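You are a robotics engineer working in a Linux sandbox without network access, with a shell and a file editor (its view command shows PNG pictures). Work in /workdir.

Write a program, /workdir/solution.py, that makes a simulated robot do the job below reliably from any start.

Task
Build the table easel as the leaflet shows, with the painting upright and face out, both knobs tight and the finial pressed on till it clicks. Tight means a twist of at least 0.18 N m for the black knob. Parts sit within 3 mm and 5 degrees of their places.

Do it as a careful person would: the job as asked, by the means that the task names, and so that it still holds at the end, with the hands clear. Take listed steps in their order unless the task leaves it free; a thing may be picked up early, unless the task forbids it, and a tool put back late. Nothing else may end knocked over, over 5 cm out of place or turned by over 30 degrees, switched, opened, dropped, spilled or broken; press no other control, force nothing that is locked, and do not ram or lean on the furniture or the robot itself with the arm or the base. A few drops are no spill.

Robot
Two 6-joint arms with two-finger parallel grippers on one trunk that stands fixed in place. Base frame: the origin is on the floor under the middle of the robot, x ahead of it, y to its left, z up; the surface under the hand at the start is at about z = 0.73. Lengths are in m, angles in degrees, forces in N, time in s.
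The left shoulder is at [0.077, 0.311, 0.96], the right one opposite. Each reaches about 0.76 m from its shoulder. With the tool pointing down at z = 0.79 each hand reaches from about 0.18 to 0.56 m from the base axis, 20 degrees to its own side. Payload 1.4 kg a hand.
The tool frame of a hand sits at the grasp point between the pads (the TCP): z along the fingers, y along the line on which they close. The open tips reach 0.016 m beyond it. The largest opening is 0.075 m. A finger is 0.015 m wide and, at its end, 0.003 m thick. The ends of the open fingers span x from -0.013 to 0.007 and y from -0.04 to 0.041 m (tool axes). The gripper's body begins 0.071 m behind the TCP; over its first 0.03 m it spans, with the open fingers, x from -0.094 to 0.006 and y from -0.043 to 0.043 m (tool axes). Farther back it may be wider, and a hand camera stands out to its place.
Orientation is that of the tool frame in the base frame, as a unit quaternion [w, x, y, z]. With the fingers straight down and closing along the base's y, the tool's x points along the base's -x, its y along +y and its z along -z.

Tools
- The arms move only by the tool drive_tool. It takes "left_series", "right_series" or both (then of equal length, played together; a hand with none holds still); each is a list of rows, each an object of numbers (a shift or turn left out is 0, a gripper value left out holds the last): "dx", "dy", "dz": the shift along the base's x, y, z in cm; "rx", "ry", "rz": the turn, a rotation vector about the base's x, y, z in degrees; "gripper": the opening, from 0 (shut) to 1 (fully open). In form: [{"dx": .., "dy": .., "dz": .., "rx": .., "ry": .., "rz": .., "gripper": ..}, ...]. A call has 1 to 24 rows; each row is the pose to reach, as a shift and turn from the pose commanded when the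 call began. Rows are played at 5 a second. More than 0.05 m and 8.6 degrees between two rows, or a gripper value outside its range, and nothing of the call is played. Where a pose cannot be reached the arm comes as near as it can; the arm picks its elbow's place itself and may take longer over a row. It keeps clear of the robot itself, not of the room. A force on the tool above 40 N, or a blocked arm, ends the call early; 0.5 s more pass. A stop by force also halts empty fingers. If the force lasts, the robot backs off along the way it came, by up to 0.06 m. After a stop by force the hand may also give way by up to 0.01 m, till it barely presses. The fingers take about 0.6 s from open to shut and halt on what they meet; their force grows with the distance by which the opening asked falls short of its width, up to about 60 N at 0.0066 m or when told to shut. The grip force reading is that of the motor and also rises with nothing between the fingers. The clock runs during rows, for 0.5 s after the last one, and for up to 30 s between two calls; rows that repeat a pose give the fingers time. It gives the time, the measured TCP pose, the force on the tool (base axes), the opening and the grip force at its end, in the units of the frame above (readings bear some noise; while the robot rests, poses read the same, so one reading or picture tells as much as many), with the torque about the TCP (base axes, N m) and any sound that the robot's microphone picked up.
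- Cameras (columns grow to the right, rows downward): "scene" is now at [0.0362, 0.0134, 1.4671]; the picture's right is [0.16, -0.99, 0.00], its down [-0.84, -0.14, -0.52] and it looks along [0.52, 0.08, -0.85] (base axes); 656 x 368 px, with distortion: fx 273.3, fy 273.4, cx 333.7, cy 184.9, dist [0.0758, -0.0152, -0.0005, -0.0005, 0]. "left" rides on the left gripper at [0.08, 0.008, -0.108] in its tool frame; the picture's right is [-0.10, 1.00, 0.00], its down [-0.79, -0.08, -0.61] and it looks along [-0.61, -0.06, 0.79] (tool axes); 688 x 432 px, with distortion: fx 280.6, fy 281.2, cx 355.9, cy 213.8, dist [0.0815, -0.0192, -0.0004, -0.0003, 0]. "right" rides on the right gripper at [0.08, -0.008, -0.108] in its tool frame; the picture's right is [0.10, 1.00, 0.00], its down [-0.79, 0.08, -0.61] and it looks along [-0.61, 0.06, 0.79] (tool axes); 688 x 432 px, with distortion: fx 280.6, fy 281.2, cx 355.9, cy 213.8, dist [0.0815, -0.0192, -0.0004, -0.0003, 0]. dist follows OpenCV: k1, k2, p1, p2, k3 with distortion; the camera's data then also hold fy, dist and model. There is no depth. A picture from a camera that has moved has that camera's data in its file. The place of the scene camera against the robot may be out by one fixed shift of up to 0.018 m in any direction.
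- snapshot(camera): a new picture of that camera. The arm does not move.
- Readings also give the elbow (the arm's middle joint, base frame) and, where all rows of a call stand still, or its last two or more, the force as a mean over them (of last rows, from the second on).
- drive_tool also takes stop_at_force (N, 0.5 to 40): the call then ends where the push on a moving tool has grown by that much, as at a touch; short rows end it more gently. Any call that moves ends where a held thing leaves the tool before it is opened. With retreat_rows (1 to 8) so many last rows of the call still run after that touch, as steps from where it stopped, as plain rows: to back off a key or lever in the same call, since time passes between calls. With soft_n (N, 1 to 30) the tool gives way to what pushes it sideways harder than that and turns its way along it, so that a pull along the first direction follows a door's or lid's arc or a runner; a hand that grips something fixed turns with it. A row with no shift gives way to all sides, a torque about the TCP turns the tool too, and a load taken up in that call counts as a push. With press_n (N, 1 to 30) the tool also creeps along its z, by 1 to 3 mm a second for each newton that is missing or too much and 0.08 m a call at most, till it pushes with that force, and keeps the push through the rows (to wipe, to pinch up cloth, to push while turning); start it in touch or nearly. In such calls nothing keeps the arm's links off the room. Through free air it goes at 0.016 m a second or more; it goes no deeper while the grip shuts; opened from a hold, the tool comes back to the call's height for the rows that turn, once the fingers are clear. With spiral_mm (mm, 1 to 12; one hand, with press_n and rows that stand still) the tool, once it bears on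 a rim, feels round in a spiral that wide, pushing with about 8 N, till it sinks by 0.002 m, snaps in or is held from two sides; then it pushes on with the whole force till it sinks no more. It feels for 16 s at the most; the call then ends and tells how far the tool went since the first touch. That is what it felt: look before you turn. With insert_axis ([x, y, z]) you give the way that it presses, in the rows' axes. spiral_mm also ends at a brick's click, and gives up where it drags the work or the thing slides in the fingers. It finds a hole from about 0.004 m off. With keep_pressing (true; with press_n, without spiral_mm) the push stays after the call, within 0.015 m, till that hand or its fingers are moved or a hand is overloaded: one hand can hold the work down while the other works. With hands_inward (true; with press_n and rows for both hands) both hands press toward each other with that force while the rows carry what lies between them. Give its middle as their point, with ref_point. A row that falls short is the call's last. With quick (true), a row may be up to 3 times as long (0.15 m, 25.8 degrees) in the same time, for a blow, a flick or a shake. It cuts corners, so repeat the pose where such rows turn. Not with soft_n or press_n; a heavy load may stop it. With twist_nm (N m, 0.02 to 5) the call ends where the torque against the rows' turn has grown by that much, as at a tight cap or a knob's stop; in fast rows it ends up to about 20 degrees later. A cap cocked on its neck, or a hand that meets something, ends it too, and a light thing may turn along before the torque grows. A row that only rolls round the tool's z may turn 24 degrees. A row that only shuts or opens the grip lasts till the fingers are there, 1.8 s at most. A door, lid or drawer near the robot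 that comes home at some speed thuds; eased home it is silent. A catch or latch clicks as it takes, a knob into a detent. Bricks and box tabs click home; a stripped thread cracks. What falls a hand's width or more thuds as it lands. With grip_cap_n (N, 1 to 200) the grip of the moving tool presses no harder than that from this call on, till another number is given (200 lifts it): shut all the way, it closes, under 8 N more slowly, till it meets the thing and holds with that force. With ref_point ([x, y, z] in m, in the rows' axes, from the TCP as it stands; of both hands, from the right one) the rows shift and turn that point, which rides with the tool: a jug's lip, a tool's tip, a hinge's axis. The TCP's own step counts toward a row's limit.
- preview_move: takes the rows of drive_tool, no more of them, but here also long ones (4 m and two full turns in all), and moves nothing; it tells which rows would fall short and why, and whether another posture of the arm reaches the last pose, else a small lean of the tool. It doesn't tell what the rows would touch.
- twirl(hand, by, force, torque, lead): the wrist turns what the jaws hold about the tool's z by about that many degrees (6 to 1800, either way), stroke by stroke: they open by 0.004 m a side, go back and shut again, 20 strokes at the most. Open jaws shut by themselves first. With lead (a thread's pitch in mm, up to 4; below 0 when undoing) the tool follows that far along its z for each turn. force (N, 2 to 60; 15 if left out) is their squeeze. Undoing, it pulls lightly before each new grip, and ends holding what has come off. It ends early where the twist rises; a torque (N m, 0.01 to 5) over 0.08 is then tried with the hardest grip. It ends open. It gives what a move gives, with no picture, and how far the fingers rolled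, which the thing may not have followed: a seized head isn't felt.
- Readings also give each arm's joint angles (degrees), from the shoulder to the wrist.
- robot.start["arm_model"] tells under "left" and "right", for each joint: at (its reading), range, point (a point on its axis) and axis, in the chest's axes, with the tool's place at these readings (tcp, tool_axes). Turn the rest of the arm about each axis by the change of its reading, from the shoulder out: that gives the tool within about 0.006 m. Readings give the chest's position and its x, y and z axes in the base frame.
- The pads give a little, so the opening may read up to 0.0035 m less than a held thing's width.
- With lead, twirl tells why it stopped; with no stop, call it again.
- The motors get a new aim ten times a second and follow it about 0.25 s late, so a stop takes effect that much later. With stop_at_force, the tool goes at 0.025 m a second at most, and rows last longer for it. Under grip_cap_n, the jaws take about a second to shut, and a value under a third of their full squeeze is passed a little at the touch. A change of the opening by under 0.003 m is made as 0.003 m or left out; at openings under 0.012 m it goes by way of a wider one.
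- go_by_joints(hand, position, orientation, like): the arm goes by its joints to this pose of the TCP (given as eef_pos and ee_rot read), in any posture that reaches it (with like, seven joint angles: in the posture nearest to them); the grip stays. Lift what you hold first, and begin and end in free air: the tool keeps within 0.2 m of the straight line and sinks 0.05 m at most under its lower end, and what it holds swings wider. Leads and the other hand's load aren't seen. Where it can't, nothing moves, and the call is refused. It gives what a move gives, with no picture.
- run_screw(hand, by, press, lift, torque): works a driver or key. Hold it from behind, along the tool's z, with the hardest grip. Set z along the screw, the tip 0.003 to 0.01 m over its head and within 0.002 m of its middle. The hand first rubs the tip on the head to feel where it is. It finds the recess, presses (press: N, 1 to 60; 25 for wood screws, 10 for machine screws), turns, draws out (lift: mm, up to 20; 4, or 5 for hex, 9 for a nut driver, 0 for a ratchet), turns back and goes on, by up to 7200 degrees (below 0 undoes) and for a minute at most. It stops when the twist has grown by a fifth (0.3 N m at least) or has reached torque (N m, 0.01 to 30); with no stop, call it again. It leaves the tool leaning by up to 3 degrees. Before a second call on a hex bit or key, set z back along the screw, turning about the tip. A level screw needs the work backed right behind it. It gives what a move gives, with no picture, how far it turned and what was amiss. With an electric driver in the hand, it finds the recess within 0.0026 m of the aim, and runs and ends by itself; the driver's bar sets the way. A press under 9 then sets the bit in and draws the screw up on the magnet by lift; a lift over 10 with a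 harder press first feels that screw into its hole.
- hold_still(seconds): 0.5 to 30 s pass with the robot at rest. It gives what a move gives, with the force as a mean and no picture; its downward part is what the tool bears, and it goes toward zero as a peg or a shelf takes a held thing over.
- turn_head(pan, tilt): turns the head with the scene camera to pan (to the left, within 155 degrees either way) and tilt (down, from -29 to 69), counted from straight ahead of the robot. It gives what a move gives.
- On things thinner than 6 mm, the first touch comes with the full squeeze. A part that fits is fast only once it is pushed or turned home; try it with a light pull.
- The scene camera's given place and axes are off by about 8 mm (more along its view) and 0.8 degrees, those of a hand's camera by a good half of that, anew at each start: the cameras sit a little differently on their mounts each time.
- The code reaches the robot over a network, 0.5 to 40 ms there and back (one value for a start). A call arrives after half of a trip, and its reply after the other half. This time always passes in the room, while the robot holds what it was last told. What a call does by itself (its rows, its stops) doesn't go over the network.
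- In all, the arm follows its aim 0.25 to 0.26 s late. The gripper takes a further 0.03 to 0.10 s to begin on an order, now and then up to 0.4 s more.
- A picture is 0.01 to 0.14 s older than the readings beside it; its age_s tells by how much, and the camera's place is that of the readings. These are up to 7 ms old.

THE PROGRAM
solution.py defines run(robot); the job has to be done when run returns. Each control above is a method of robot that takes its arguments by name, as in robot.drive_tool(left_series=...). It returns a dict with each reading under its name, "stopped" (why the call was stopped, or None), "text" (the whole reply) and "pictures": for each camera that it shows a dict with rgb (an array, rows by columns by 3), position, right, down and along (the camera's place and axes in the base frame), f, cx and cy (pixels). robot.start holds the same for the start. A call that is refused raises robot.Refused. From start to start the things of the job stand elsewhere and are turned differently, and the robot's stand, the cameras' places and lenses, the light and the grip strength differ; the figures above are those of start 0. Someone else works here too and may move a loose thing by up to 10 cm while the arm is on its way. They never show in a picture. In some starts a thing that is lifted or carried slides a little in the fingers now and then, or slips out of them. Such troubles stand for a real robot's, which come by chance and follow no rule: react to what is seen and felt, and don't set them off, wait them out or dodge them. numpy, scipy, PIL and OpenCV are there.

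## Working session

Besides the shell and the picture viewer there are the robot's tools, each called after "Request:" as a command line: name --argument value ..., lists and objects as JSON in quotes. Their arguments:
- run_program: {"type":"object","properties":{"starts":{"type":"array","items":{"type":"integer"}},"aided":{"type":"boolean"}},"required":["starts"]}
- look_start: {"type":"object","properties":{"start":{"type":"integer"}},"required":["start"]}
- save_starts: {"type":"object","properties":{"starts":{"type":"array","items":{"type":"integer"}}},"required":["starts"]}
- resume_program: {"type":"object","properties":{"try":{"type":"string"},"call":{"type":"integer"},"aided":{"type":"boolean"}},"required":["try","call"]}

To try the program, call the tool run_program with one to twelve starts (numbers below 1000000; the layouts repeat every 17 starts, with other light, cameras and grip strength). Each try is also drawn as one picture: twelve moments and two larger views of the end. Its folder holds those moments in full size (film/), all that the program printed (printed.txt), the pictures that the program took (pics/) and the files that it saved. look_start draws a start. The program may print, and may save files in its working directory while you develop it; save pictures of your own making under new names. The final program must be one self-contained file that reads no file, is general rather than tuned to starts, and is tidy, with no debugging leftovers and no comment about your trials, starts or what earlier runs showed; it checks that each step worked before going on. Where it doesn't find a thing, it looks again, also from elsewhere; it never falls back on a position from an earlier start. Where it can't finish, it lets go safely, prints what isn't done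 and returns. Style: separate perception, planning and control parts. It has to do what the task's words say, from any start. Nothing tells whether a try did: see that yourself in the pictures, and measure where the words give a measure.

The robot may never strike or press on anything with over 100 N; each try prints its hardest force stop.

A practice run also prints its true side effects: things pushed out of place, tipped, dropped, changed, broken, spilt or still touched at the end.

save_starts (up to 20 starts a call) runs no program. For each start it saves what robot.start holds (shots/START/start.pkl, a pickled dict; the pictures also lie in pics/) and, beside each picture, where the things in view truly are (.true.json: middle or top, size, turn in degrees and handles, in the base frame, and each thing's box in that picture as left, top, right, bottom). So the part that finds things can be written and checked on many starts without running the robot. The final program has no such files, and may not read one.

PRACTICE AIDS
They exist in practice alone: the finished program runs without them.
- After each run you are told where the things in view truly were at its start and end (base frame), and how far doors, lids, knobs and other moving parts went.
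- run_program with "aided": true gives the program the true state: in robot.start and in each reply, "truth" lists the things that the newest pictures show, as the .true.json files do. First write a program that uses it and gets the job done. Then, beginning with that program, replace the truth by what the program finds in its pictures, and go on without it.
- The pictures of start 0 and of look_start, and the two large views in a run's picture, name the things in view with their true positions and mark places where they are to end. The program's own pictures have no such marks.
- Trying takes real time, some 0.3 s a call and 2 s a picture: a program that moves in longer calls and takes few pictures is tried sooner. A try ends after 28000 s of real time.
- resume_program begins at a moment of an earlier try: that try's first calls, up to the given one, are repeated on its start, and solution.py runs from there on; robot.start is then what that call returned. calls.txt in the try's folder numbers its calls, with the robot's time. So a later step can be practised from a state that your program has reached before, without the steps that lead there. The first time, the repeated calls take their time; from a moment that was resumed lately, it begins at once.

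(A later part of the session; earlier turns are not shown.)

```bash
cd /workdir/dev; cat src/f1_world.py src/f2_view.py
```

```text
# ======================================================================
# Perception, part 3: the belief about arms, cameras and things (a Kalman filter)
# ======================================================================

def spread(shifts_mm, turns_deg):
    """A pose's covariance from standard deviations along and about its axes."""
    return np.diag(np.r_[np.broadcast_to(shifts_mm, 3) * MM, np.broadcast_to(turns_deg, 3) * DEG] ** 2)


def spread_at(T, reference, covariance):
    """A covariance that is given in the axes of `reference`, in those of T."""
    A = adjoint(inverse(T) @ reference)
    return A @ covariance @ A.T


def on_a_level(T, shift_mm, turn_deg, height_mm=0.0, tilt_deg=0.0):
    """The covariance of a pose that may be off mainly along the table."""
    return spread_at(T, pose(None, T[:3, 3]), spread((shift_mm, shift_mm, height_mm), (tilt_deg, tilt_deg, turn_deg)))


class Node:
    """Something with an uncertain pose, given in the axes of its parent (None: the room)."""

    surprises = spread(3, 0.3)

    def __init__(self, slot, parent, local):
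        self.slot, self.parent, self.local = slot, parent, local

    @property
    def pose(self):
        return self.local if self.parent is None else self.parent.pose @ self.local

    def slope(self, size):
        """Its step, in its own axes, per change of the filter's state: 6 x size."""
        G = np.zeros((6, size)) if self.parent is None else adjoint(inverse(self.local)) @ self.parent.slope(size)
        G[:, self.slot] += np.eye(6)
        return G

    def correct(self, change):
        self.local = self.local @ nudge(change[self.slot])


class Thing(Node):
    def __init__(self, slot, kind):
        super().__init__(slot, None, None)
        self.kind, self.shape = kind, kind.shape
        self.place, self.width, self.fast = None, 0.0, False

    @property
    def known(self):
        return self.root.local is not None

    @property
    def holder(self):
        return self.parent if isinstance(self.parent, Hand) else None

    @property
    def root(self):
        return self.parent.root if isinstance(self.parent, Thing) else self

    @property
    def middle(self):
        return apply(self.pose, self.shape.middle)

    def slipping(self, shift_mm, turn_deg):
        """The covariance of a slip in the fingers; round parts pivot between the pads more easily."""
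        pivot = turn_deg * (2.2 if self.kind.is_round else 1)
        return spread_at(self.pose, self.holder.pose, spread(np.multiply((1, 0.2, 1), shift_mm), (turn_deg / 3, pivot, turn_deg / 3)))

    @property
    def surprises(self):
        """The covariance of a slip in the fingers, or of a nudge."""
        if self.holder:
            return self.slipping(4, 7)
        if self.place and self.place.hosts:
            return spread(1.5, 0.8)
        if self.kind.lies_flat:
            return on_a_level(self.pose, 4, 1.5)
        return on_a_level(self.pose, 4, min(25, 0.25 / self.shape.radius), 1, 2)


class Hand:
    """Where a hand truly is: its shoulder sits a little askew, and each joint is off its reading by a sum of five terms."""

    # Rows: fixed offset, bend per N m, play on gravity's side, play on the side it came from, the rest.
    USUAL = DEG * np.array([[0, 0, 0, 0, 0, 0], [0, 0.04, 0.04, 0.35, 0.45, 0], [0, 0, 0, 0.13, 0.12, 0.04],
                            [-0.17, -0.09, -0.02, -0.04, -0.05, -0.06], [0, 0, 0, 0, 0, 0]])
    DOUBT = DEG * np.array([[0.5, 0.6, 0.6, 2.2, 2.0, 2.2], [0, 0.03, 0.05, 0.15, 0.3, 0.2], [0, 0, 0, 0.07, 0.1, 0.07],
                            [0.03, 0.04, 0.04, 0.04, 0.04, 0.04], [0.06, 0.06, 0.07, 0.08, 0.09, 0.09]])

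    surprises = np.diag((DOUBT * np.array([[0.3], [0.3], [0.3], [0.0], [3.0]])).ravel() ** 2)

    def __init__(self, slot, name):
        self.slot, self.name = slot, name
        self.local = self.USUAL.copy()
        self.q, self.came_from, self.opening, self.load = None, np.zeros(6), FULL_OPENING, 0.0
        self.shoulder, self.camera, self.lens, self._cache = None, None, None, (None,)

    @property
    def askew(self):
        return self.shoulder.local @ inverse(SHOULDER[self.name])

    def terms(self, q, came_from=0.0):
        torques = gravity_torques(self.name, q, self.load)
        ones = np.ones_like(torques)
        return np.stack([ones, torques, np.tanh(torques / 0.04), came_from * ones, ones], -2)

    def errors(self, q):
        return np.sum(self.terms(q) * self.local, -2)

    def frames_at(self, q):
        """The true poses of the links at these joint readings."""
        return self.askew @ link_frames(self.name, q + self.errors(q))

    def frames_for(self, T):
        """The poses of the links when the tool is at T."""
        return self.askew @ link_frames(self.name, joints_for(self.name, inverse(self.askew) @ T))

    def rough_joints(self, T):
        return joints_for(self.name, inverse(self.askew) @ T) - self.local[0]

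    def joints_to_reach(self, T):
        """The joint readings at which the tool truly is at T."""
        near = self.rough_joints(T)
        return near + self.local[0] - self.errors(near)

    def _now(self):
        key = (self.q.tobytes(), self.came_from.tobytes(), self.local.tobytes(), self.shoulder.local.tobytes(), self.load)
        if key != self._cache[0]:
            terms = self.terms(self.q, self.came_from)
            true = self.q + np.sum(terms * self.local, 0)
            self._cache = key, self.askew @ link_frames(self.name, true), (jacobian(self.name, true)[:, None] * terms).reshape(6, -1)
        return self._cache

    @property
    def frames(self):
        return self._now()[1]

    @property
    def pose(self):
        return self.frames[6]

    def slope(self, size):
        G = np.zeros((6, size))
        G[:, self.slot], G[:, self.shoulder.slot] = self._now()[2], adjoint(inverse(self.pose) @ self.shoulder.local)
        return G

    def correct(self, change):
        self.local = self.local + change[self.slot].reshape(5, 6)


class World:
    """All nodes, with one covariance over their errors."""

    def __init__(self):
        self.cov, self.nodes = np.zeros((0, 0)), []
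        self.room, self.clutter = [(MOUNT, np.eye(4)), (TRUNK, np.eye(4))], None
        self.hands = {name: self._add(Hand, np.diag(Hand.DOUBT.ravel() ** 2), name) for name in HANDS}
        for name, hand in self.hands.items():
            hand.shoulder = self._add(Node, spread((8, 3, 3), (0.3, 0.6, 0.3)), None, SHOULDER[name] @ turn_y(-0.8 * DEG))
            hand.camera = self._add(Node, spread((3, 3, 5.5), 0.35), hand, CAMERA_MOUNT[name])
        self.head, self.lens = (self._add(Node, np.zeros((6, 6)), None, np.eye(4)) for _ in range(2))
        self.things = [self._add(Thing, np.zeros((6, 6)), kind)
                       for name, kind in KINDS.items() for _ in range(HOW_MANY[name])]
        self.origin = self._add(Node, np.zeros((6, 6)), None, np.eye(4))

    def _add(self, node_type, covariance, *arguments):
        size = len(self.cov)
        self.cov = block_diag(self.cov, covariance)
        self.nodes.append(node_type(slice(size, len(self.cov)), *arguments))
        return self.nodes[-1]

    def all(self, name):
        return [thing for thing in self.things if thing.kind.name == name]

    def one(self, name):
        return self.all(name)[0]

    def other(self, hand):
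        return self.hands[OTHER[hand.name]]

    def at(self, step):
        return next((thing for thing in self.things if thing.place is step), None)

    def held_by(self, hand):
        return next((thing for thing in self.things if thing.parent is hand), None)

    def values(self):
        return [node.local for node in self.nodes]

    def restore(self, values):
        for node, local in zip(self.nodes, values):
            node.local = local

    def correct(self, change):
        for node in self.nodes:
            if node.local is not None:
                node.correct(change)

    def put(self, node, T, covariance, parent=None, tied_to=None):
        """Sets a node's pose anew. With `tied_to`, it also shares that node's present error."""
        node.parent, node.local = parent, T if parent is None else inverse(parent.pose) @ T
        G = np.zeros((6, len(self.cov)))
        if tied_to is not None:
            G = self.slope(tied_to, None, T) - (0 if parent is None else self.slope(parent, None, T))
        shared = G @ self.cov
        self.cov[node.slot, :], self.cov[:, node.slot] = shared, shared.T
        self.cov[node.slot, node.slot] = shared @ G.T + covariance

    def relabel(self, thing, motion):
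        """Describes a thing by one of its look-alike poses."""
        thing.local, A = thing.local @ motion, adjoint(inverse(motion))
        self.cov[thing.slot, :] = A @ self.cov[thing.slot, :]
        self.cov[:, thing.slot] = self.cov[:, thing.slot] @ A.T

    def forget(self, thing):
        self.put(thing, None, np.zeros((6, 6)))

    def loosen(self, node, covariance):
        self.cov[node.slot, node.slot] += covariance

    def slope(self, node, seen_from, T=None):
        """The step of a node against another (or the room), in the axes of T, per change of the state."""
        back = inverse(node.pose if T is None else T)
        G = adjoint(back @ node.pose) @ node.slope(len(self.cov))
        return G if seen_from is None else G - adjoint(back @ seen_from.pose) @ seen_from.slope(len(self.cov))

    def doubt(self, node, seen_from, T=None):
        G = self.slope(node, seen_from, T)
        return G @ self.cov @ G.T

    def assume(self, node, T, covariance, axes):
        """Takes in that a node is at T along and about some of T's axes."""
        G, miss = self.slope(node, None, T)[axes], -step_between(T, node.pose)[axes]
        gain = self.cov @ G.T @ np.linalg.inv(G @ self.cov @ G.T + covariance[np.ix_(axes, axes)])
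        self.correct(gain @ miss)
        self.cov = self.cov - gain @ G @ self.cov

    def arm_moved(self, hand, q, came_from):
        """Takes in new joint readings; what was known of the last term fades with the way gone."""
        if hand.q is not None:
            way = np.abs(q - hand.q)
            kept = np.exp(-0.15 * np.minimum(way / DEG, 1) - np.linalg.norm(way) / (40 * DEG))
            rest = np.arange(hand.slot.stop - 6, hand.slot.stop)
            hand.local = np.r_[hand.local[:4], hand.local[4:] * kept]
            self.cov[rest, :] *= kept[:, None]
            self.cov[:, rest] *= kept
            self.cov[rest, rest] += (1 - kept ** 2) * Hand.DOUBT[4] ** 2
        hand.q, hand.came_from = q, came_from


# ======================================================================
# Perception, part 4: matching the belief to a picture
# ======================================================================

@dataclass(eq=False)
class Fit:
    """A match of some nodes to a picture, not yet taken into the covariance."""
    values: list
    change: np.ndarray
    slope: np.ndarray
    information: np.ndarray
    surprise: float
    edge_share: dict
    colour_share: dict
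    amount: dict

    def holds(self, node, strict=False):
        amount, merit = (9, 0.6) if strict else (5, 0.52)
        return self.amount[node] >= amount and self.merit(node) > merit and self.colour_share[node] > 0.35

    def merit(self, node):
        return 0.65 * self.edge_share[node] + 0.35 * self.colour_share[node]

    @property
    def worth(self):
        return sum(math.sqrt(amount) * (self.merit(node) - 0.3) for node, amount in self.amount.items()) - 0.02 * self.surprise


class View:
    """A picture together with the camera that took it."""

    def __init__(self, world, picture, camera):
        self.world, self.picture, self.camera = world, picture, camera
        self.random = np.random.default_rng(0)
        self.aim()

    def aim(self, shake=spread(0.1, 0.02)):
        self.world.put(self.world.lens, self.camera.pose, shake, self.camera)

    @property
    def pose(self):
        return self.world.lens.pose

    def scene(self):
        """The nodes, and their (shape, pose in the camera's axes) pairs."""
        back = inverse(self.pose)
        items = [(thing, thing.shape, thing.pose) for thing in self.world.things if thing.known]
        for hand in self.world.hands.values():
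            items += [(hand, shape, T) for shape, T in arm_shapes(hand.frames, hand.opening)
                      if shape is not CAMERA_SHAPE or hand.camera is not self.camera]
        return [node for node, _, _ in items], [(shape, back @ T) for _, shape, T in items]

    def render(self, nodes, spacing=4.0):
        """The visible edge and skin samples of the nodes, with `owner` counting in `nodes`."""
        owners, placed = self.scene()
        wanted = [i for i, node in enumerate(owners) if node in nodes and placed[i][0].trust.any()]
        wanted = [i for i in wanted if isinstance(owners[i], Thing) or placed[i][0] in FINGER_SHAPES.values()]
        edges = visible_edges(self.picture, placed, wanted, self.pose[2, :3], spacing)
        skin = visible_skin(self.picture, placed, wanted, edges)
        to_node = np.array([inverse(node.pose) @ self.pose for node in nodes])
        for samples in (edges, skin):
            samples.owner = np.array([nodes.index(owners[i]) for i in samples.owner], int)
            samples.local = transform_each(to_node[samples.owner], samples.point)
        return edges, skin

    def follow(self, samples, nodes):
        """Moves the samples' pixels to the present belief; gives their change per step of their node (n x 2 x 6)."""
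        back = inverse(self.pose)
        T = np.array([back @ node.pose for node in nodes])[samples.owner]
        samples.point = transform_each(T, samples.local)
        samples.pixel = self.picture.project(samples.point)
        by_shift = self.picture.pixel_slopes(samples.point) @ T[:, :3, :3]
        return np.concatenate([by_shift, np.cross(samples.local[:, None], by_shift)], 2)

    def slopes(self, nodes):
        return np.array([self.world.slope(node, self.world.lens) for node in nodes])

    @staticmethod
    def edge_weights(edges):
        """Many samples on one edge tell little more than a few."""
        _, which, count = np.unique(edges.line, return_inverse=True, return_counts=True)
        return edges.trust / np.sqrt(1 + count[which] / 5)

    def edge_noise(self, edges):
        """The variance of a found edge, in pixels, from the picture and from the model."""
        return 0.3 ** 2 + (0.3 * MM * self.picture.focal[0] / edges.point[:, 2]) ** 2

    def promise(self, nodes):
        """The covariance that a good match of the nodes would leave."""
        edges, _ = self.render(nodes)
        if len(edges) < 5:
            return self.world.cov
        rows = np.einsum("ni,nij->nj", edges.normal, self.follow(edges, nodes))
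        weight = (edges.owner == np.arange(len(nodes))[:, None]) * self.edge_weights(edges)
        weight = 0.6 * weight ** 2 / self.edge_noise(edges) * (weight.sum(1, keepdims=True) > 6.5)
        information = block_diag(*((rows.T * weight[:, None]) @ rows))
        return self.narrowed(self.slopes(nodes).reshape(len(information), -1), information)

    def narrowed(self, slope, information):
        shared = self.world.cov @ slope.T
        gain = np.linalg.solve(np.eye(len(slope)) + information @ slope @ shared, information)
        covariance = self.world.cov - shared @ gain @ shared.T
        return (covariance + covariance.T) / 2

    def guesses(self, nodes, edges, skin, count=3):
        """Changes of the state, within its doubt, that bring the nodes onto their likeness in the picture."""
        weight = np.r_[self.edge_weights(edges), np.zeros(len(skin))]
        for k in range(len(nodes)):
            mine = np.flatnonzero(skin.owner == k)
            weight[len(edges) + mine] = 0.6 * weight[:len(edges)][edges.owner == k].sum() / max(len(mine), 8)
        layer = np.r_[direction_of(edges.normal), DIRECTIONS + skin.colour]
        samples = Samples(**{key: np.concatenate([getattr(edges, key), getattr(skin, key)]) for key in ("local", "owner")})
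        use = self.random.permutation(len(samples))[:320]
        samples, layer, weight = samples.pick(use), layer[use], (weight[use] / weight[use].sum()).astype(np.float32)
        variances, axes = np.linalg.eigh(self.world.cov)
        root = axes * np.sqrt(np.maximum(variances, 0))
        moves = self.follow(samples, nodes) @ (self.slopes(nodes) @ root)[samples.owner]
        _, sizes, modes = np.linalg.svd((moves * np.sqrt(weight)[:, None, None]).reshape(-1, len(root)), full_matrices=False)
        sizes = sizes[:max(1, min(7, np.sum(sizes > 0.6)))]
        if sizes[0] < 0.8:
            return [np.zeros(len(root))]
        modes = modes[:len(sizes)].T
        moves = (moves @ modes).reshape(-1, len(sizes)).T.astype(np.float32)
        slacks = [s for s in (8, 4, 2, 1) if s == 1 or np.prod(np.maximum(2.5 * sizes / s, 1)) > 25]
        best, width = np.zeros((1, len(sizes))), np.full(len(sizes), 1.3)
        for slack in [slacks[0]] + slacks + [1, 0]:
            tries = np.r_[best, best[self.random.integers(len(best), size=1500)] + width * self.random.normal(size=(1500, len(sizes)))]
            pixels = samples.pixel.astype(np.float32) + (tries.astype(np.float32) @ moves).reshape(len(tries), -1, 2)
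            score = self.picture.evidence_at(self.picture.index_of(pixels), layer, slack) @ weight - 0.003 * np.sum(tries ** 2, 1)
            best = tries[distinct(tries * sizes, score, max(slack, 1) * 0.8, 14 if slack > 1 else 6)]
            width = np.minimum(max(slack, 1) * 0.6 / sizes, 0.8)
        apart = distinct(best * sizes, -np.arange(len(best)), 2.5, count)
        return list(best[apart] @ (root @ modes).T)

    def settle(self, nodes, change, scales):
        """Starts from a change of the state and draws the nodes' edges onto those of the picture."""
        world, before = self.world, self.world.values()
        world.correct(change)
        edges, skin = self.render(nodes)
        weight = self.edge_weights(edges) ** 2
        member = (edges.owner == np.arange(len(nodes))[:, None]).astype(float)
        for scale in scales:
            rows = np.einsum("ni,nij->nj", edges.normal, self.follow(edges, nodes))
            miss, quality = nearest_edges(self.picture, edges, scale)
            w = member * weight * quality / self.edge_noise(edges) / (1 + (miss / (0.7 * scale)) ** 2) ** 2 / max(1, scale / 1.5) ** 2
            information = block_diag(*((rows.T * w[:, None]) @ rows))
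            slope = self.slopes(nodes).reshape(6 * len(nodes), -1)
            shared = world.cov @ slope.T
            pull = np.linalg.solve(np.eye(len(slope)) + information @ slope @ shared,
                                   ((w * miss) @ rows).ravel() + information @ slope @ change)
            world.correct(shared @ pull - change)
            change = shared @ pull
        self.follow(edges, nodes)
        self.follow(skin, nodes)
        miss, quality = nearest_edges(self.picture, edges, 1.0)
        weight = member * self.edge_weights(edges)
        close = quality * np.exp(-0.5 * miss ** 2 / (0.8 ** 2 + (0.4 * MM * self.picture.focal[0] / edges.point[:, 2]) ** 2))
        coloured = self.picture.colour_agreement(skin)
        fit = Fit(world.values(), change, slope, information, float(pull @ slope @ change),
                  dict(zip(nodes, weight @ close / (weight.sum(1) + 1e-9))),
                  {node: (coloured[skin.owner == k].sum() + 0.6) / (np.sum(skin.owner == k) + 1) for k, node in enumerate(nodes)},
                  dict(zip(nodes, weight.sum(1))))
        world.restore(before)
        return fit

    def best_fit(self, nodes):
        edges, skin = self.render(nodes)
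        if len(edges) < 5:
            return None
        scales = (3, 2, 1.5, 1) if len(nodes) > 1 else (2, 1.5, 1, 1)
        return max((self.settle(nodes, guess, scales) for guess in self.guesses(nodes, edges, skin)), key=lambda fit: fit.worth)

    def accept(self, fit):
        self.world.restore(fit.values)
        self.world.cov = self.narrowed(fit.slope, fit.information)

    def own_blur(self, thing):
        """By how many pixels the thing's own doubt, apart from the camera's, may move it."""
        own = np.sqrt(np.diag(self.world.cov[thing.slot, thing.slot]))
        distance = np.linalg.norm(thing.middle - self.pose[:3, 3])
        return (own[:3].max() + own[3:].max() * thing.shape.radius / 2) * self.picture.focal[0] / distance

    def block_own_hand(self):
        """Keeps the camera's own fingers from passing for anything else."""
        owners, placed = self.scene()
        own = [pair for node, pair in zip(owners, placed) if node is self.camera.parent]
        self.picture.block(own[:3])

    def match_fingers(self):
        fit = self.best_fit([self.camera.parent])
        if fit and fit.edge_share[self.camera.parent] > 0.5:
            self.accept(fit)

    def amounts(self, things):
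        """How much of each thing is in view."""
        edges = self.render(things)[0] if things else None
        return dict(zip(things, np.bincount(edges.owner, self.edge_weights(edges), len(things)))) if things else {}

    def match(self, things, strict=False):
        """Updates the belief from these things. Gives the merit of each one in view: 0 if it is not as believed."""
        amount = self.amounts(things)
        things = sorted((thing for thing in things if amount[thing] >= 5), key=amount.get, reverse=True)
        found = dict.fromkeys(things, 0.0)
        fit = self.best_fit(things) if len(things) > 1 else None
        sure = [thing for thing in things if fit and fit.holds(thing, strict)]
        sure = [thing for thing in sure if self.own_blur(thing) < 2.5] or sure[:1]
        if sure:
            self.accept(fit if sure == things else self.settle(sure, fit.change, (1.5, 1)))
            found.update({thing: fit.merit(thing) for thing in sure})
        for thing in things:
            if not found[thing]:
                fit = self.best_fit([thing])
                if fit and fit.holds(thing, strict):
                    found[thing] = fit.merit(thing)
                    self.accept(fit)
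                elif not fit or fit.amount[thing] < 5:
                    del found[thing]
        return found

    def match_loosely(self, things, loose, to_beat=0.0):
        """Matches things once more, with more doubt about some nodes. That doubt only stays if it helps."""
        values, covariance = self.world.values(), self.world.cov.copy()
        for node in loose:
            self.world.loosen(node, node.surprises)
        found = {thing: merit for thing, merit in self.match(things, strict=True).items() if merit > to_beat}
        if not found:
            self.world.restore(values)
            self.world.cov = covariance
        return found

    def check(self, things):
        """Like match, but allows for a thing that was nudged and for a camera that is not quite where it is believed."""
        self.block_own_hand()
        found = self.match([thing for thing in things if thing.known])
        amount = self.amounts([thing for thing in found if thing.holder is not self.camera.parent])
        missed = sorted((thing for thing in amount if not found[thing]), key=amount.get, reverse=True)
        if 2 * sum(amount[thing] for thing in missed) > sum(amount.values()):
            found.update(self.match_loosely(missed, [self.camera.parent or self.camera, missed[0].root]))
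        for thing in sorted(found, key=lambda thing: -thing.shape.radius):
            if not found[thing]:
                found.update(self.match([thing]))
            if found[thing] < (0.8 if thing.holder else 0.6):
                found.update(self.match_loosely([thing], [thing], found[thing] + 0.05))
        return found


def distinct(points, score, gap, count, among=None):
    """The indices of the best points that lie at least `gap` apart."""
    order, chosen = np.argsort(-score)[:among or 60 * count], []
    while len(order) and len(chosen) < count:
        chosen.append(order[0])
        order = order[np.linalg.norm(points[order] - points[order[0]], axis=1) > gap]
    return chosen
```

```bash
cd /workdir/dev; cat src/g_finder.py src/c3_steps.py
```

```text
# ======================================================================
# Perception, part 5: finding parts in several pictures at once
# ======================================================================

WORK_AREA = np.array([[0.14, -0.8], [0.8, 0.76]])
FARTHEST_PART = 0.72


def in_work_area(points):
    return np.all((points[..., :2] > WORK_AREA[0]) & (points[..., :2] < (FARTHEST_PART, WORK_AREA[1, 1])), axis=-1)


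@functools.cache
def probes_of(shape, most):
    """So many points along a shape's edges, and half as many on its skin."""
    run = shape.end - shape.start
    length = np.cumsum(np.linalg.norm(run, axis=1) * shape.trust)
    edge = np.searchsorted(length, (np.arange(most) + 0.5) / most * length[-1])
    point = shape.start[edge] + run[edge] * (np.arange(most) * 0.618 % 1)[:, None]
    edges = Samples(point=point, run=unit(run[edge]) * length[-1] / most, face_a=shape.face_a[edge], face_b=shape.face_b[edge])
    area = np.cumsum(shape.skin_area * (shape.skin_colour >= 0))
    spot = np.searchsorted(area, (np.arange(most // 2) + 0.5) / (most // 2) * area[-1])
    skin = Samples(point=shape.skin[spot], normal=shape.skin_normal[spot])
    for samples in (edges, skin):
        samples.__dict__ = {key: values.T.astype(np.float32) for key, values in samples.__dict__.items()}
    edges.sharp, skin.colour = shape.sharp[edge], shape.skin_colour[spot]
    return edges, skin


class Shot:
    """A picture that is kept for searching, with its camera's pose against a thing that lies still."""

    def __init__(self, view, anchor):
        self.picture, self.anchor, self.local = view.picture, anchor, inverse(anchor.pose) @ view.pose
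        self.from_afar = view.camera is view.world.head
        arms = [pair for node, pair in zip(*view.scene()) if isinstance(node, Hand)]
        self.unseen = grown(self.picture.silhouette(arms), 4) | grown(self.cover([(MOUNT, np.eye(4))]), 2)
        self.unseen[[0, -1]] = self.unseen[:, [0, -1]] = True
        self.open = ~self.unseen

    @property
    def pose(self):
        return self.anchor.pose @ self.local

    def cover(self, placed, colours=None):
        back = inverse(self.pose)
        return self.picture.silhouette([(shape, back @ T) for shape, T in placed], colours)

    def claim(self, things, sought):
        """Leaves open the pixels that show none of these things, or a flat one in another colour than the sought shape's."""
        flat, others = ([(thing.shape, thing.pose) for thing in things if thing.kind.lies_flat == is_flat] for is_flat in (True, False))
        self.open = ~self.unseen & ~grown(self.cover(others) | self.cover(flat, [COLOURS[k] for k in sought.colours]), 1)

    def spots(self, shape, count, random):
        """Rays through open pixels of a shape's colours, mostly from patches that are not much larger than it."""
        colour = self.picture.colour_maps[shape.colours].max(0) / np.float32(255)
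        size = round(4 * shape.radius * self.picture.focal[0] / (1.3 * (self.pose[2, 3] - TABLE_Z)))
        chance = np.cumsum((colour > 0.6) * self.open * (1.05 - cv2.blur(colour, (size, size))) ** 3, dtype=float)
        row, column = np.divmod(np.searchsorted(chance, random.random(count) * chance[-1]), self.picture.width)
        return self.picture.rays(np.c_[column, row]) @ self.pose[:3, :3].T

    def likeness(self, shape, poses, slack, most):
        """For each pose, how much of the shape is in view, and how well (0 to 1) it agrees with the picture."""
        picture, (edges, skin), T = self.picture, probes_of(shape, most), inverse(self.pose) @ poses
        middle = T[:, :3] @ np.r_[shape.middle, 1]
        some = np.flatnonzero((middle[:, 2] > 0.05) & picture.inside(picture.project(middle), -30))
        R, t = T[some, :3, :3].astype(np.float32), T[some, :3, 3:].astype(np.float32)
        eye = -np.sum(R * t, 1)

        def placed(samples):
            point = R @ samples.point + t
            index = picture.index_of(picture.project(point.transpose(0, 2, 1)))
            return point, index, self.open.take(index)

        def facing(samples, normal):
            return eye @ normal - np.sum(samples.point * normal, 0)

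        point, index, seen = placed(edges)
        a, b, run = facing(edges, edges.face_a) > 0, facing(edges, edges.face_b) > 0, R @ edges.run
        depth = np.maximum(point[:, 2], 0.02)
        du, dv = ((run[:, k] - point[:, k] * run[:, 2] / depth) / depth for k in (0, 1))
        length = np.hypot(du, dv) * (seen & ((a != b) | (a & edges.sharp))) * np.float32(picture.focal[0] / 4)
        layer = np.rint(np.arctan2(-du, dv) * np.float32(DIRECTIONS / math.pi)).astype(np.int32) % DIRECTIONS
        edge_share = np.sum(length * picture.evidence_at(index, layer, slack), 1) / (length.sum(1) + 0.5)
        _, index, seen = placed(skin)
        area = np.maximum(facing(skin, skin.normal), 0) * seen
        colour_share = np.sum(area * picture.evidence_at(index, DIRECTIONS + skin.colour, slack // 2), 1) / (area.sum(1) + 0.1)
        amount, merit = np.zeros((2, len(poses)))
        amount[some], merit[some] = length.sum(1), 0.55 * edge_share + 0.45 * colour_share
        return amount, merit


class Ground:
    """The height of the table and of the flat things on it."""

    CELL = 1.5 * MM

    def __init__(self, things):
        self.heights = np.full(self.cells(WORK_AREA[1])[::-1] + 1, TABLE_Z, np.float32)
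        pieces = [apply(thing.pose, solid.corners) for thing in things for solid in thing.shape.solids]
        for corners in sorted(pieces, key=lambda corners: corners[:, 2].max()):
            cv2.fillConvexPoly(self.heights, cv2.convexHull(self.cells(corners)), corners[:, 2].max())
        self.heights = cv2.erode(self.heights, np.ones((3, 3)))

    def cells(self, points):
        return np.rint((np.clip(points[..., :2], *WORK_AREA) - WORK_AREA[0]) / self.CELL).astype(np.int32)

    def gaps(self, shape, poses):
        """How far the shape is above the ground at each pose."""
        points = np.r_[shape.corners, probes_of(shape, 240)[0].point.T] @ poses[:, :3, :3].transpose(0, 2, 1) + poses[:, None, :3, 3]
        cells = self.cells(points)
        return np.min(points[..., 2] - self.heights[cells[..., 1], cells[..., 0]], 1)


@dataclass(eq=False)
class Sighting:
    kind: Kind
    pose: np.ndarray
    merit: float
    close_views: int

    @property
    def middle(self):
        return apply(self.pose, self.kind.shape.middle)


class Search:
    """Breeds guesses at where a part lies. Each is a row: its middle, its heading, two tilts, and on which side it rests."""

    # Per round: the slack in pixels, the step in pixels, how many guesses breed, and how many points are probed.
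    ROUNDS = ((4, 8, 50, 90), (4, 5, 40, 90), (4, 4, 24, 150), (2, 2.5, 16, 150), (2, 2, 12, 240),
              (0, 1.2, 8, 240), (0, 0.8, 5, 360), (0, 0.5, 4, 360))

    def __init__(self, kind, shots, ground, random):
        self.kind, self.shape, self.shots, self.ground, self.random = kind, kind.shape, shots, ground, random
        self.rests = np.array(kind.rests)
        self.heights = self.rests[:, 2] @ np.r_[self.shape.middle, 1]
        self.extents = np.array([np.ptp(apply(rest, self.shape.corners), axis=0) / 2 for rest in kind.rests])
        self.pixel = min(1.25 * (shot.pose[2, 3] - TABLE_Z) / shot.picture.focal[0] for shot in shots)

    def poses(self, guesses):
        turns = (Rotation.from_rotvec(guesses[:, 3:4] * Z) * Rotation.from_rotvec(guesses[:, 4:7] * (1, 1, 0))).as_matrix()
        T = self.rests[guesses[:, 6].astype(int)]
        T[:, :3, :3] = turns @ T[:, :3, :3]
        T[:, :3, 3] = guesses[:, :3] - T[:, :3, :3] @ self.shape.middle
        return T

    def any_rest(self, count):
        return self.random.integers(len(self.rests), size=count) * (self.random.random(count) < 0.7)

    def first_guesses(self, shot, count):
        """Each puts some point of the part, resting in some way, onto a pixel of its colour."""
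        rays = shot.spots(self.shape, count, self.random)
        guesses = np.zeros((count, 7))
        guesses[:, 3], guesses[:, 6] = self.random.uniform(0, 2 * math.pi, count), self.any_rest(count)
        guesses[:, 2] = TABLE_Z + self.heights[guesses[:, 6].astype(int)]
        guesses[:, 2] += self.random.choice((0, 6 * MM, 14 * MM), count) * (not self.kind.lies_flat)
        skin = self.shape.skin[self.shape.skin_colour >= 0]
        spot = transform_each(self.poses(guesses), self.random.choice(skin, count))
        hit = shot.pose[:3, 3] + rays * (spot[:, 2:] - shot.pose[2, 3]) / np.minimum(rays[:, 2:], -0.05)
        guesses[:, :2] = hit[:, :2] - spot[:, :2]
        return guesses[in_work_area(guesses)]

    def guess_at(self, T):
        rest = np.argmax(self.rests[:, 2, :3] @ T[2, :3])
        return np.r_[apply(T, self.shape.middle), heading(T @ inverse(self.rests[rest])), 0, 0, rest]

    def offspring(self, parents, step, count):
        random, children = self.random, parents[np.arange(count) % len(parents)]
        x, y, z = self.extents[children[:, 6].astype(int)].T
        change = step * random.standard_t(3, (count, 6)) * (random.random((count, 6)) < 0.6)
        change[:, :3] *= np.c_[np.maximum(x / y / 4, 1), np.maximum(y / x / 4, 1), np.full(count, 0.5)]
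        change[:, 3:] = np.clip(change[:, 3:] / np.c_[np.hypot(x, y), np.hypot(y, z), np.hypot(x, z)], -0.6, 0.6)
        along = (change[:, 0] + 1j * change[:, 1]) * np.exp(1j * children[:, 3])
        change[:, 0], change[:, 1] = along.real, along.imag
        children[:, :6] += change * ((1, 1, 0, 1, 0, 0) if self.kind.lies_flat else 1)
        children[:, 4:6] = np.clip(children[:, 4:6], -0.7, 0.7) * (random.random((count, 1)) < 0.75)
        turned = np.flatnonzero(random.random(count) < 0.12)
        children[turned, 3] += random.choice((0, 1, 2, 2, 2, 3), len(turned)) * math.pi / 2
        children[turned[::2], 6] = self.any_rest(len(turned[::2]))
        if not self.kind.lies_flat:
            dropped = np.flatnonzero(random.random(count) < 0.5)
            children[dropped, 2] -= self.ground.gaps(self.shape, self.poses(children[dropped]))
        return np.r_[parents, children[in_work_area(children)]]

    def judge(self, guesses, slack, most):
        """Each guess's score, and its amount and merit in each shot. Level parts that touch the ground are the likeliest."""
        poses = self.poses(guesses)
        amount, merit = np.transpose([shot.likeness(self.shape, poses, slack, most) for shot in self.shots], (1, 0, 2))
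        oddness = 0.02 * np.minimum(np.hypot(guesses[:, 4], guesses[:, 5]) / (6 * DEG), 1) + 0.04 * (guesses[:, 6] > 0)
        if slack < 4 and not self.kind.lies_flat:
            oddness += np.interp(self.ground.gaps(self.shape, poses), (-8 * MM, 0, 8 * MM), (0.1, 0, 0.06))
        return np.sum(np.sqrt(amount) * (merit - oddness - 0.3 - 0.03 * slack), 0), amount, merit

    def rivals(self, guesses, score):
        """The best guesses at places that lie well apart."""
        return distinct(guesses[:, :3], score, 15 * MM + 0.25 * self.shape.radius, 4, len(score))

    def run(self, hints=()):
        """The likeliest poses, best first."""
        count = 4000 if self.shape.radius < 40 * MM else 9000
        guesses = np.concatenate([self.first_guesses(shot, count // len(self.shots)) for shot in self.shots]
                                 + [self.offspring(self.guess_at(T)[None], 2 * self.pixel, 100) for T in hints])
        if not len(guesses):
            return []
        score = self.judge(guesses, 4, 48)[0]
        for slack, step, breeders, most in self.ROUNDS:
            apart = 1.5 * max(step, 2) * self.pixel
            ends = self.poses(guesses)[:, :3, 2 if self.kind.is_round else 0] * self.shape.radius / 2
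            parents = guesses[distinct(np.c_[guesses[:, :3], ends, guesses[:, 6]], score, apart, breeders) + self.rivals(guesses, score)]
            guesses = self.offspring(parents, step * self.pixel, 900)
            score, amount, merit = self.judge(guesses, slack, most)
        close = (amount > 6) & (merit > 0.4) & ~np.array([[shot.from_afar] for shot in self.shots])
        merit = np.sum(amount * merit, 0) / (amount.sum(0) + 1)
        best = self.rivals(guesses, score)
        return [Sighting(self.kind, T, merit[k], close[:, k].sum()) for k, T in zip(best, self.poses(guesses[best]))]


class Finder:
    """Gathers shots, and puts the things that it finds in them into the belief."""

    def __init__(self, world):
        self.world, self.shots, self.random = world, [], np.random.default_rng(0)

    def keep(self, view, found=()):
        """Keeps a view, in which some things were found as believed."""
        anchors = [thing for thing in found if found[thing] and thing.kind.lies_flat]
        self.shots.append(Shot(view, min(anchors, default=self.world.origin,
                                         key=lambda thing: np.trace(self.world.doubt(thing, self.world.lens)))))

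    def sightings(self, kind):
        known, board = [thing for thing in self.world.things if thing.known], self.world.one("board")
        for shot in self.shots:
            shot.claim(known, kind.shape)
        seats = [board.pose @ seat for seat in SEATS.get(kind.name, ()) if board.known]
        return Search(kind, self.shots, Ground([thing for thing in known if thing.kind.lies_flat]), self.random).run(seats)

    def find_flat(self, thing):
        best = next(iter(self.sightings(thing.kind)), None)
        note("  find", thing.kind.name, best and (best.pose[:2, 3].round(3).tolist(), round(heading(best.pose) / DEG), round(float(best.merit), 2)))  # DEV
        if best and best.merit > 0.45:
            self.world.put(thing, best.pose, on_a_level(best.pose, 20, 2, 0.3, 0.05))

    def find_boards(self):
        """Finds the tray and the board, which face the robot. They look alike, but the tray bears beech parts."""
        boards, shot = [self.world.one("tray"), self.world.one("board")], self.shots[-1]
        for thing in boards[::-1]:
            self.find_flat(thing)
        poses = [thing.pose @ turn_z(-90 * DEG * round(heading(thing.pose) / (90 * DEG) + 1)) for thing in boards if thing.known]
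        poses.sort(key=lambda T: -shot.picture.colour_maps[COLOURS.index("beech")][shot.cover([(boards[0].shape, T)])].mean())
        for k, thing in enumerate(boards):
            self.world.forget(thing)
            if len(poses) == 2:
                self.world.put(thing, poses[k], on_a_level(poses[k], 20, 2, 0.3, 0.05))

    def find_flat_things(self, view):
        """Starts afresh with a view from afar, and finds in it the base and the boards if they are missing."""
        base, lost = self.world.one("base"), [thing for thing in self.world.things if thing.kind.lies_flat and not thing.known]
        view.match([thing for thing in self.world.things if thing.known and thing.shape.radius > 60 * MM])
        self.shots = [Shot(view, self.world.origin)]
        if base in lost:
            self.find_flat(base)
        if set(lost) - {base}:
            self.find_boards()
        new = [thing for thing in lost if thing.known]
        if new:
            view.accept(view.settle(new, np.zeros(len(self.world.cov)), (3, 2, 1.5, 1)))
        self.shots = []
        self.keep(view, view.match([thing for thing in self.world.things if thing.known and thing.kind.lies_flat]))

    def accept(self, thing, T):
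        anchor = min((shot.anchor for shot in self.shots), key=lambda node: np.linalg.norm(node.pose[:3, 3] - T[:3, 3]))
        tilt = min(4, 0.07 / thing.shape.radius)
        self.world.put(thing, T, on_a_level(T, 1.2, 1.5 * tilt, 1.0, tilt), None, anchor)

    def has_room(self, sighting):
        """Whether a sighted part would lie clear of the parts that are known."""
        parts = Space([(thing.shape, thing.pose) for thing in self.world.things if thing.known and not thing.kind.lies_flat])
        return parts.clearance(place_balls(sighting.pose, sighting.kind.balls), table=False) > -5 * MM

    def find_parts(self, least):
        """Finds the missing parts that the shots show with some merit, the clearest first. Gives places where the others may be."""
        while True:
            missing = [thing for thing in self.world.things if not (thing.known or thing.place or thing.kind.lies_flat)]
            sightings = [sighting for kind in dict.fromkeys(thing.kind for thing in missing)
                         for sighting in self.sightings(kind) if self.has_room(sighting)]
            sightings.sort(key=lambda sighting: -sighting.merit - 0.08 * math.log(sighting.kind.shape.radius))
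            note("  find", *["%s %d,%d %.2f/%d;" % (s.kind.name, *s.middle[:2] * 1e3, s.merit, s.close_views) for s in sightings if s.merit > 0.5])  # DEV
            clear = [sighting for sighting in sightings if sighting.merit > least and sighting.close_views >= 2]
            if not clear:
                return [max((s for s in sightings if s.kind is kind), key=lambda s: s.merit).middle
                        for kind in dict.fromkeys(s.kind for s in sightings if s.merit > 0.45)]
            for sighting in clear:
                thing = next((thing for thing in missing if thing.kind is sighting.kind and not thing.known), None)
                if thing and sighting.merit > clear[0].merit - 0.09 and self.has_room(sighting):
                    self.accept(thing, sighting.pose)


# ======================================================================
# Perception, part 6: what else stands about
# ======================================================================

class Clutter:
    """Whatever is no part of the job, as columns that stand on a grid."""

    CELL, LOW, TALL, GIVE = 0.008, 0.15, 0.55, 0.006
    XS, YS, ZS = np.arange(0.0, 0.95, CELL), np.arange(-0.9, 0.9, CELL), np.arange(CELL / 2, TALL + 0.05, CELL)

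    def __init__(self, heights):
        self.heights = heights
        self.distance = (distance_transform_edt(self.ZS > heights[..., None]) * self.CELL + self.GIVE - self.CELL / 2).astype(np.float32)

    def gaps(self, x, y, z):
        cells = [np.clip((value - axis[0]) / self.CELL + 0.5, 0, len(axis) - 1).astype(np.int32)
                 for value, axis in ((x, self.XS), (y, self.YS), (z - TABLE_Z, self.ZS))]
        return self.distance[tuple(cells)]

    def raised(self):
        """The same, with room for low things anywhere."""
        return Clutter(np.maximum(self.heights, self.LOW))

    @classmethod
    def limits(cls, right_edge=-0.62):
        """What stands on the table within reach is low; the leaflets and walls beyond may be tall."""
        return np.where((cls.XS[:, None] < 0.68) & (cls.YS < 0.62) & (cls.YS > right_edge), cls.LOW, cls.TALL)

    @classmethod
    def seen_in(cls, shots, things):
        """Cuts away all that any shot sees through, to a table top or a board."""
        cells = np.stack(np.meshgrid(cls.XS, cls.YS, cls.ZS[::2] + TABLE_Z, indexing="ij"), -1).astype(np.float32)
        cut, strange = np.zeros((2,) + cells.shape[:3], bool)
        placed = [(thing.shape, thing.pose) for thing in things if thing.known]
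        for shot in shots:
            picture, boards = shot.picture, shot.cover(placed, ["birch"])
            colour = dict(zip(COLOURS, picture.colour_maps > 150))
            bare = ~grown(~(colour["green top"] | colour["blue top"] | colour["birch"] & boards), 1) & ~shot.unseen
            back = inverse(shot.pose).astype(np.float32)
            points = cells @ back[:3, :3].T + back[:3, 3]
            index = picture.index_of(picture.project(points))
            cut |= bare.take(index) & (points[..., 2] > 0.02)
            strange |= ~(grown(bare | shot.cover(placed), 3) | shot.unseen).take(index) & (points[..., 2] > 0.02)
        limits = cls.limits(cls.YS[np.argmax(cut[:, :, 0].sum(0) > 8)] - 2 * cls.CELL)
        strange[limits > cls.LOW] = True
        heights = np.minimum(np.cumprod(strange & ~cut, 2).sum(2) * 2 * cls.CELL, limits)
        feet = np.concatenate([cells[:, :, 0], np.full(heights.shape + (1,), 6 * MM)], -1)
        heights[Space(placed).clearance(feet[..., None, :], table=False) < 0] = 0
        return cls(cv2.morphologyEx(heights, cv2.MORPH_OPEN, np.ones((3, 3))))
# ======================================================================
# The leaflet: which part goes where, in the easel's axes
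# ======================================================================

@dataclass(eq=False)
class Step:
    """A part comes from direction `out`; its `tips` meet the `hosts`, and `travel` later it is let go at `release`."""
    name: str
    kind: Kind
    place: np.ndarray
    hosts: tuple = ()
    travel: float = 0.0
    tips: np.ndarray = None
    out: np.ndarray = None
    release: np.ndarray = None

    def lifted(self, height):
        return shift(*self.out * height) @ (self.place if self.release is None else self.release)


def leaflet():
    steps = [Step("base", KINDS["base"], inverse(EASEL))]

    def add(name, place, hosts, travel, tips=((0, 0, 0),), out=Z):
        steps.append(Step(name, KINDS[name.split()[-1]], place, tuple(hosts), travel * MM, np.multiply(tips, MM), out))
        return steps[-1]

    sides = {"left": -PITCH, "right": PITCH}
    mast = add("mast", at_mm(z=-32), steps[:1], 32)
    uprights = [add(f"{side} upright", at_mm(x, 0, -32), steps[:1], 32) for side, x in sides.items()]
    for (side, x), upright in zip(sides.items(), uprights):
        add(f"{side} peg", at_mm(x, 0, 22) @ turn_x(-90 * DEG), [upright], 32, [(0, 0, 24)], -Y)
    ledge = add("ledge", at_mm(z=27), uprights, 193, [(x, 0, 0) for x in sides.values()])
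    painting = add("painting", at_mm(0, -16, 41), [ledge], 7, [(-85, -8, 0), (85, -8, 0)])
    painting.release = at_mm(0, -25, 41) @ turn_x(10 * DEG) @ at_mm(0, 8, 0)
    add("holder", at_mm(z=151), [mast], 69)
    add("rail", at_mm(z=194), uprights, 31, [(x, 0, -7) for x in sides.values()])
    for (side, x), upright in zip(sides.items(), uprights):
        add(f"{side} collar", at_mm(x, 0, 205.5), [upright], 17, [(0, 0, -4.5)])
    for (side, x), upright in zip(sides.items(), uprights):
        add(f"{side} knob", at_mm(x, 0, 210), [upright], 8)
    add("finial", at_mm(z=209), [mast], 11)
    return steps


STEPS = leaflet()
```

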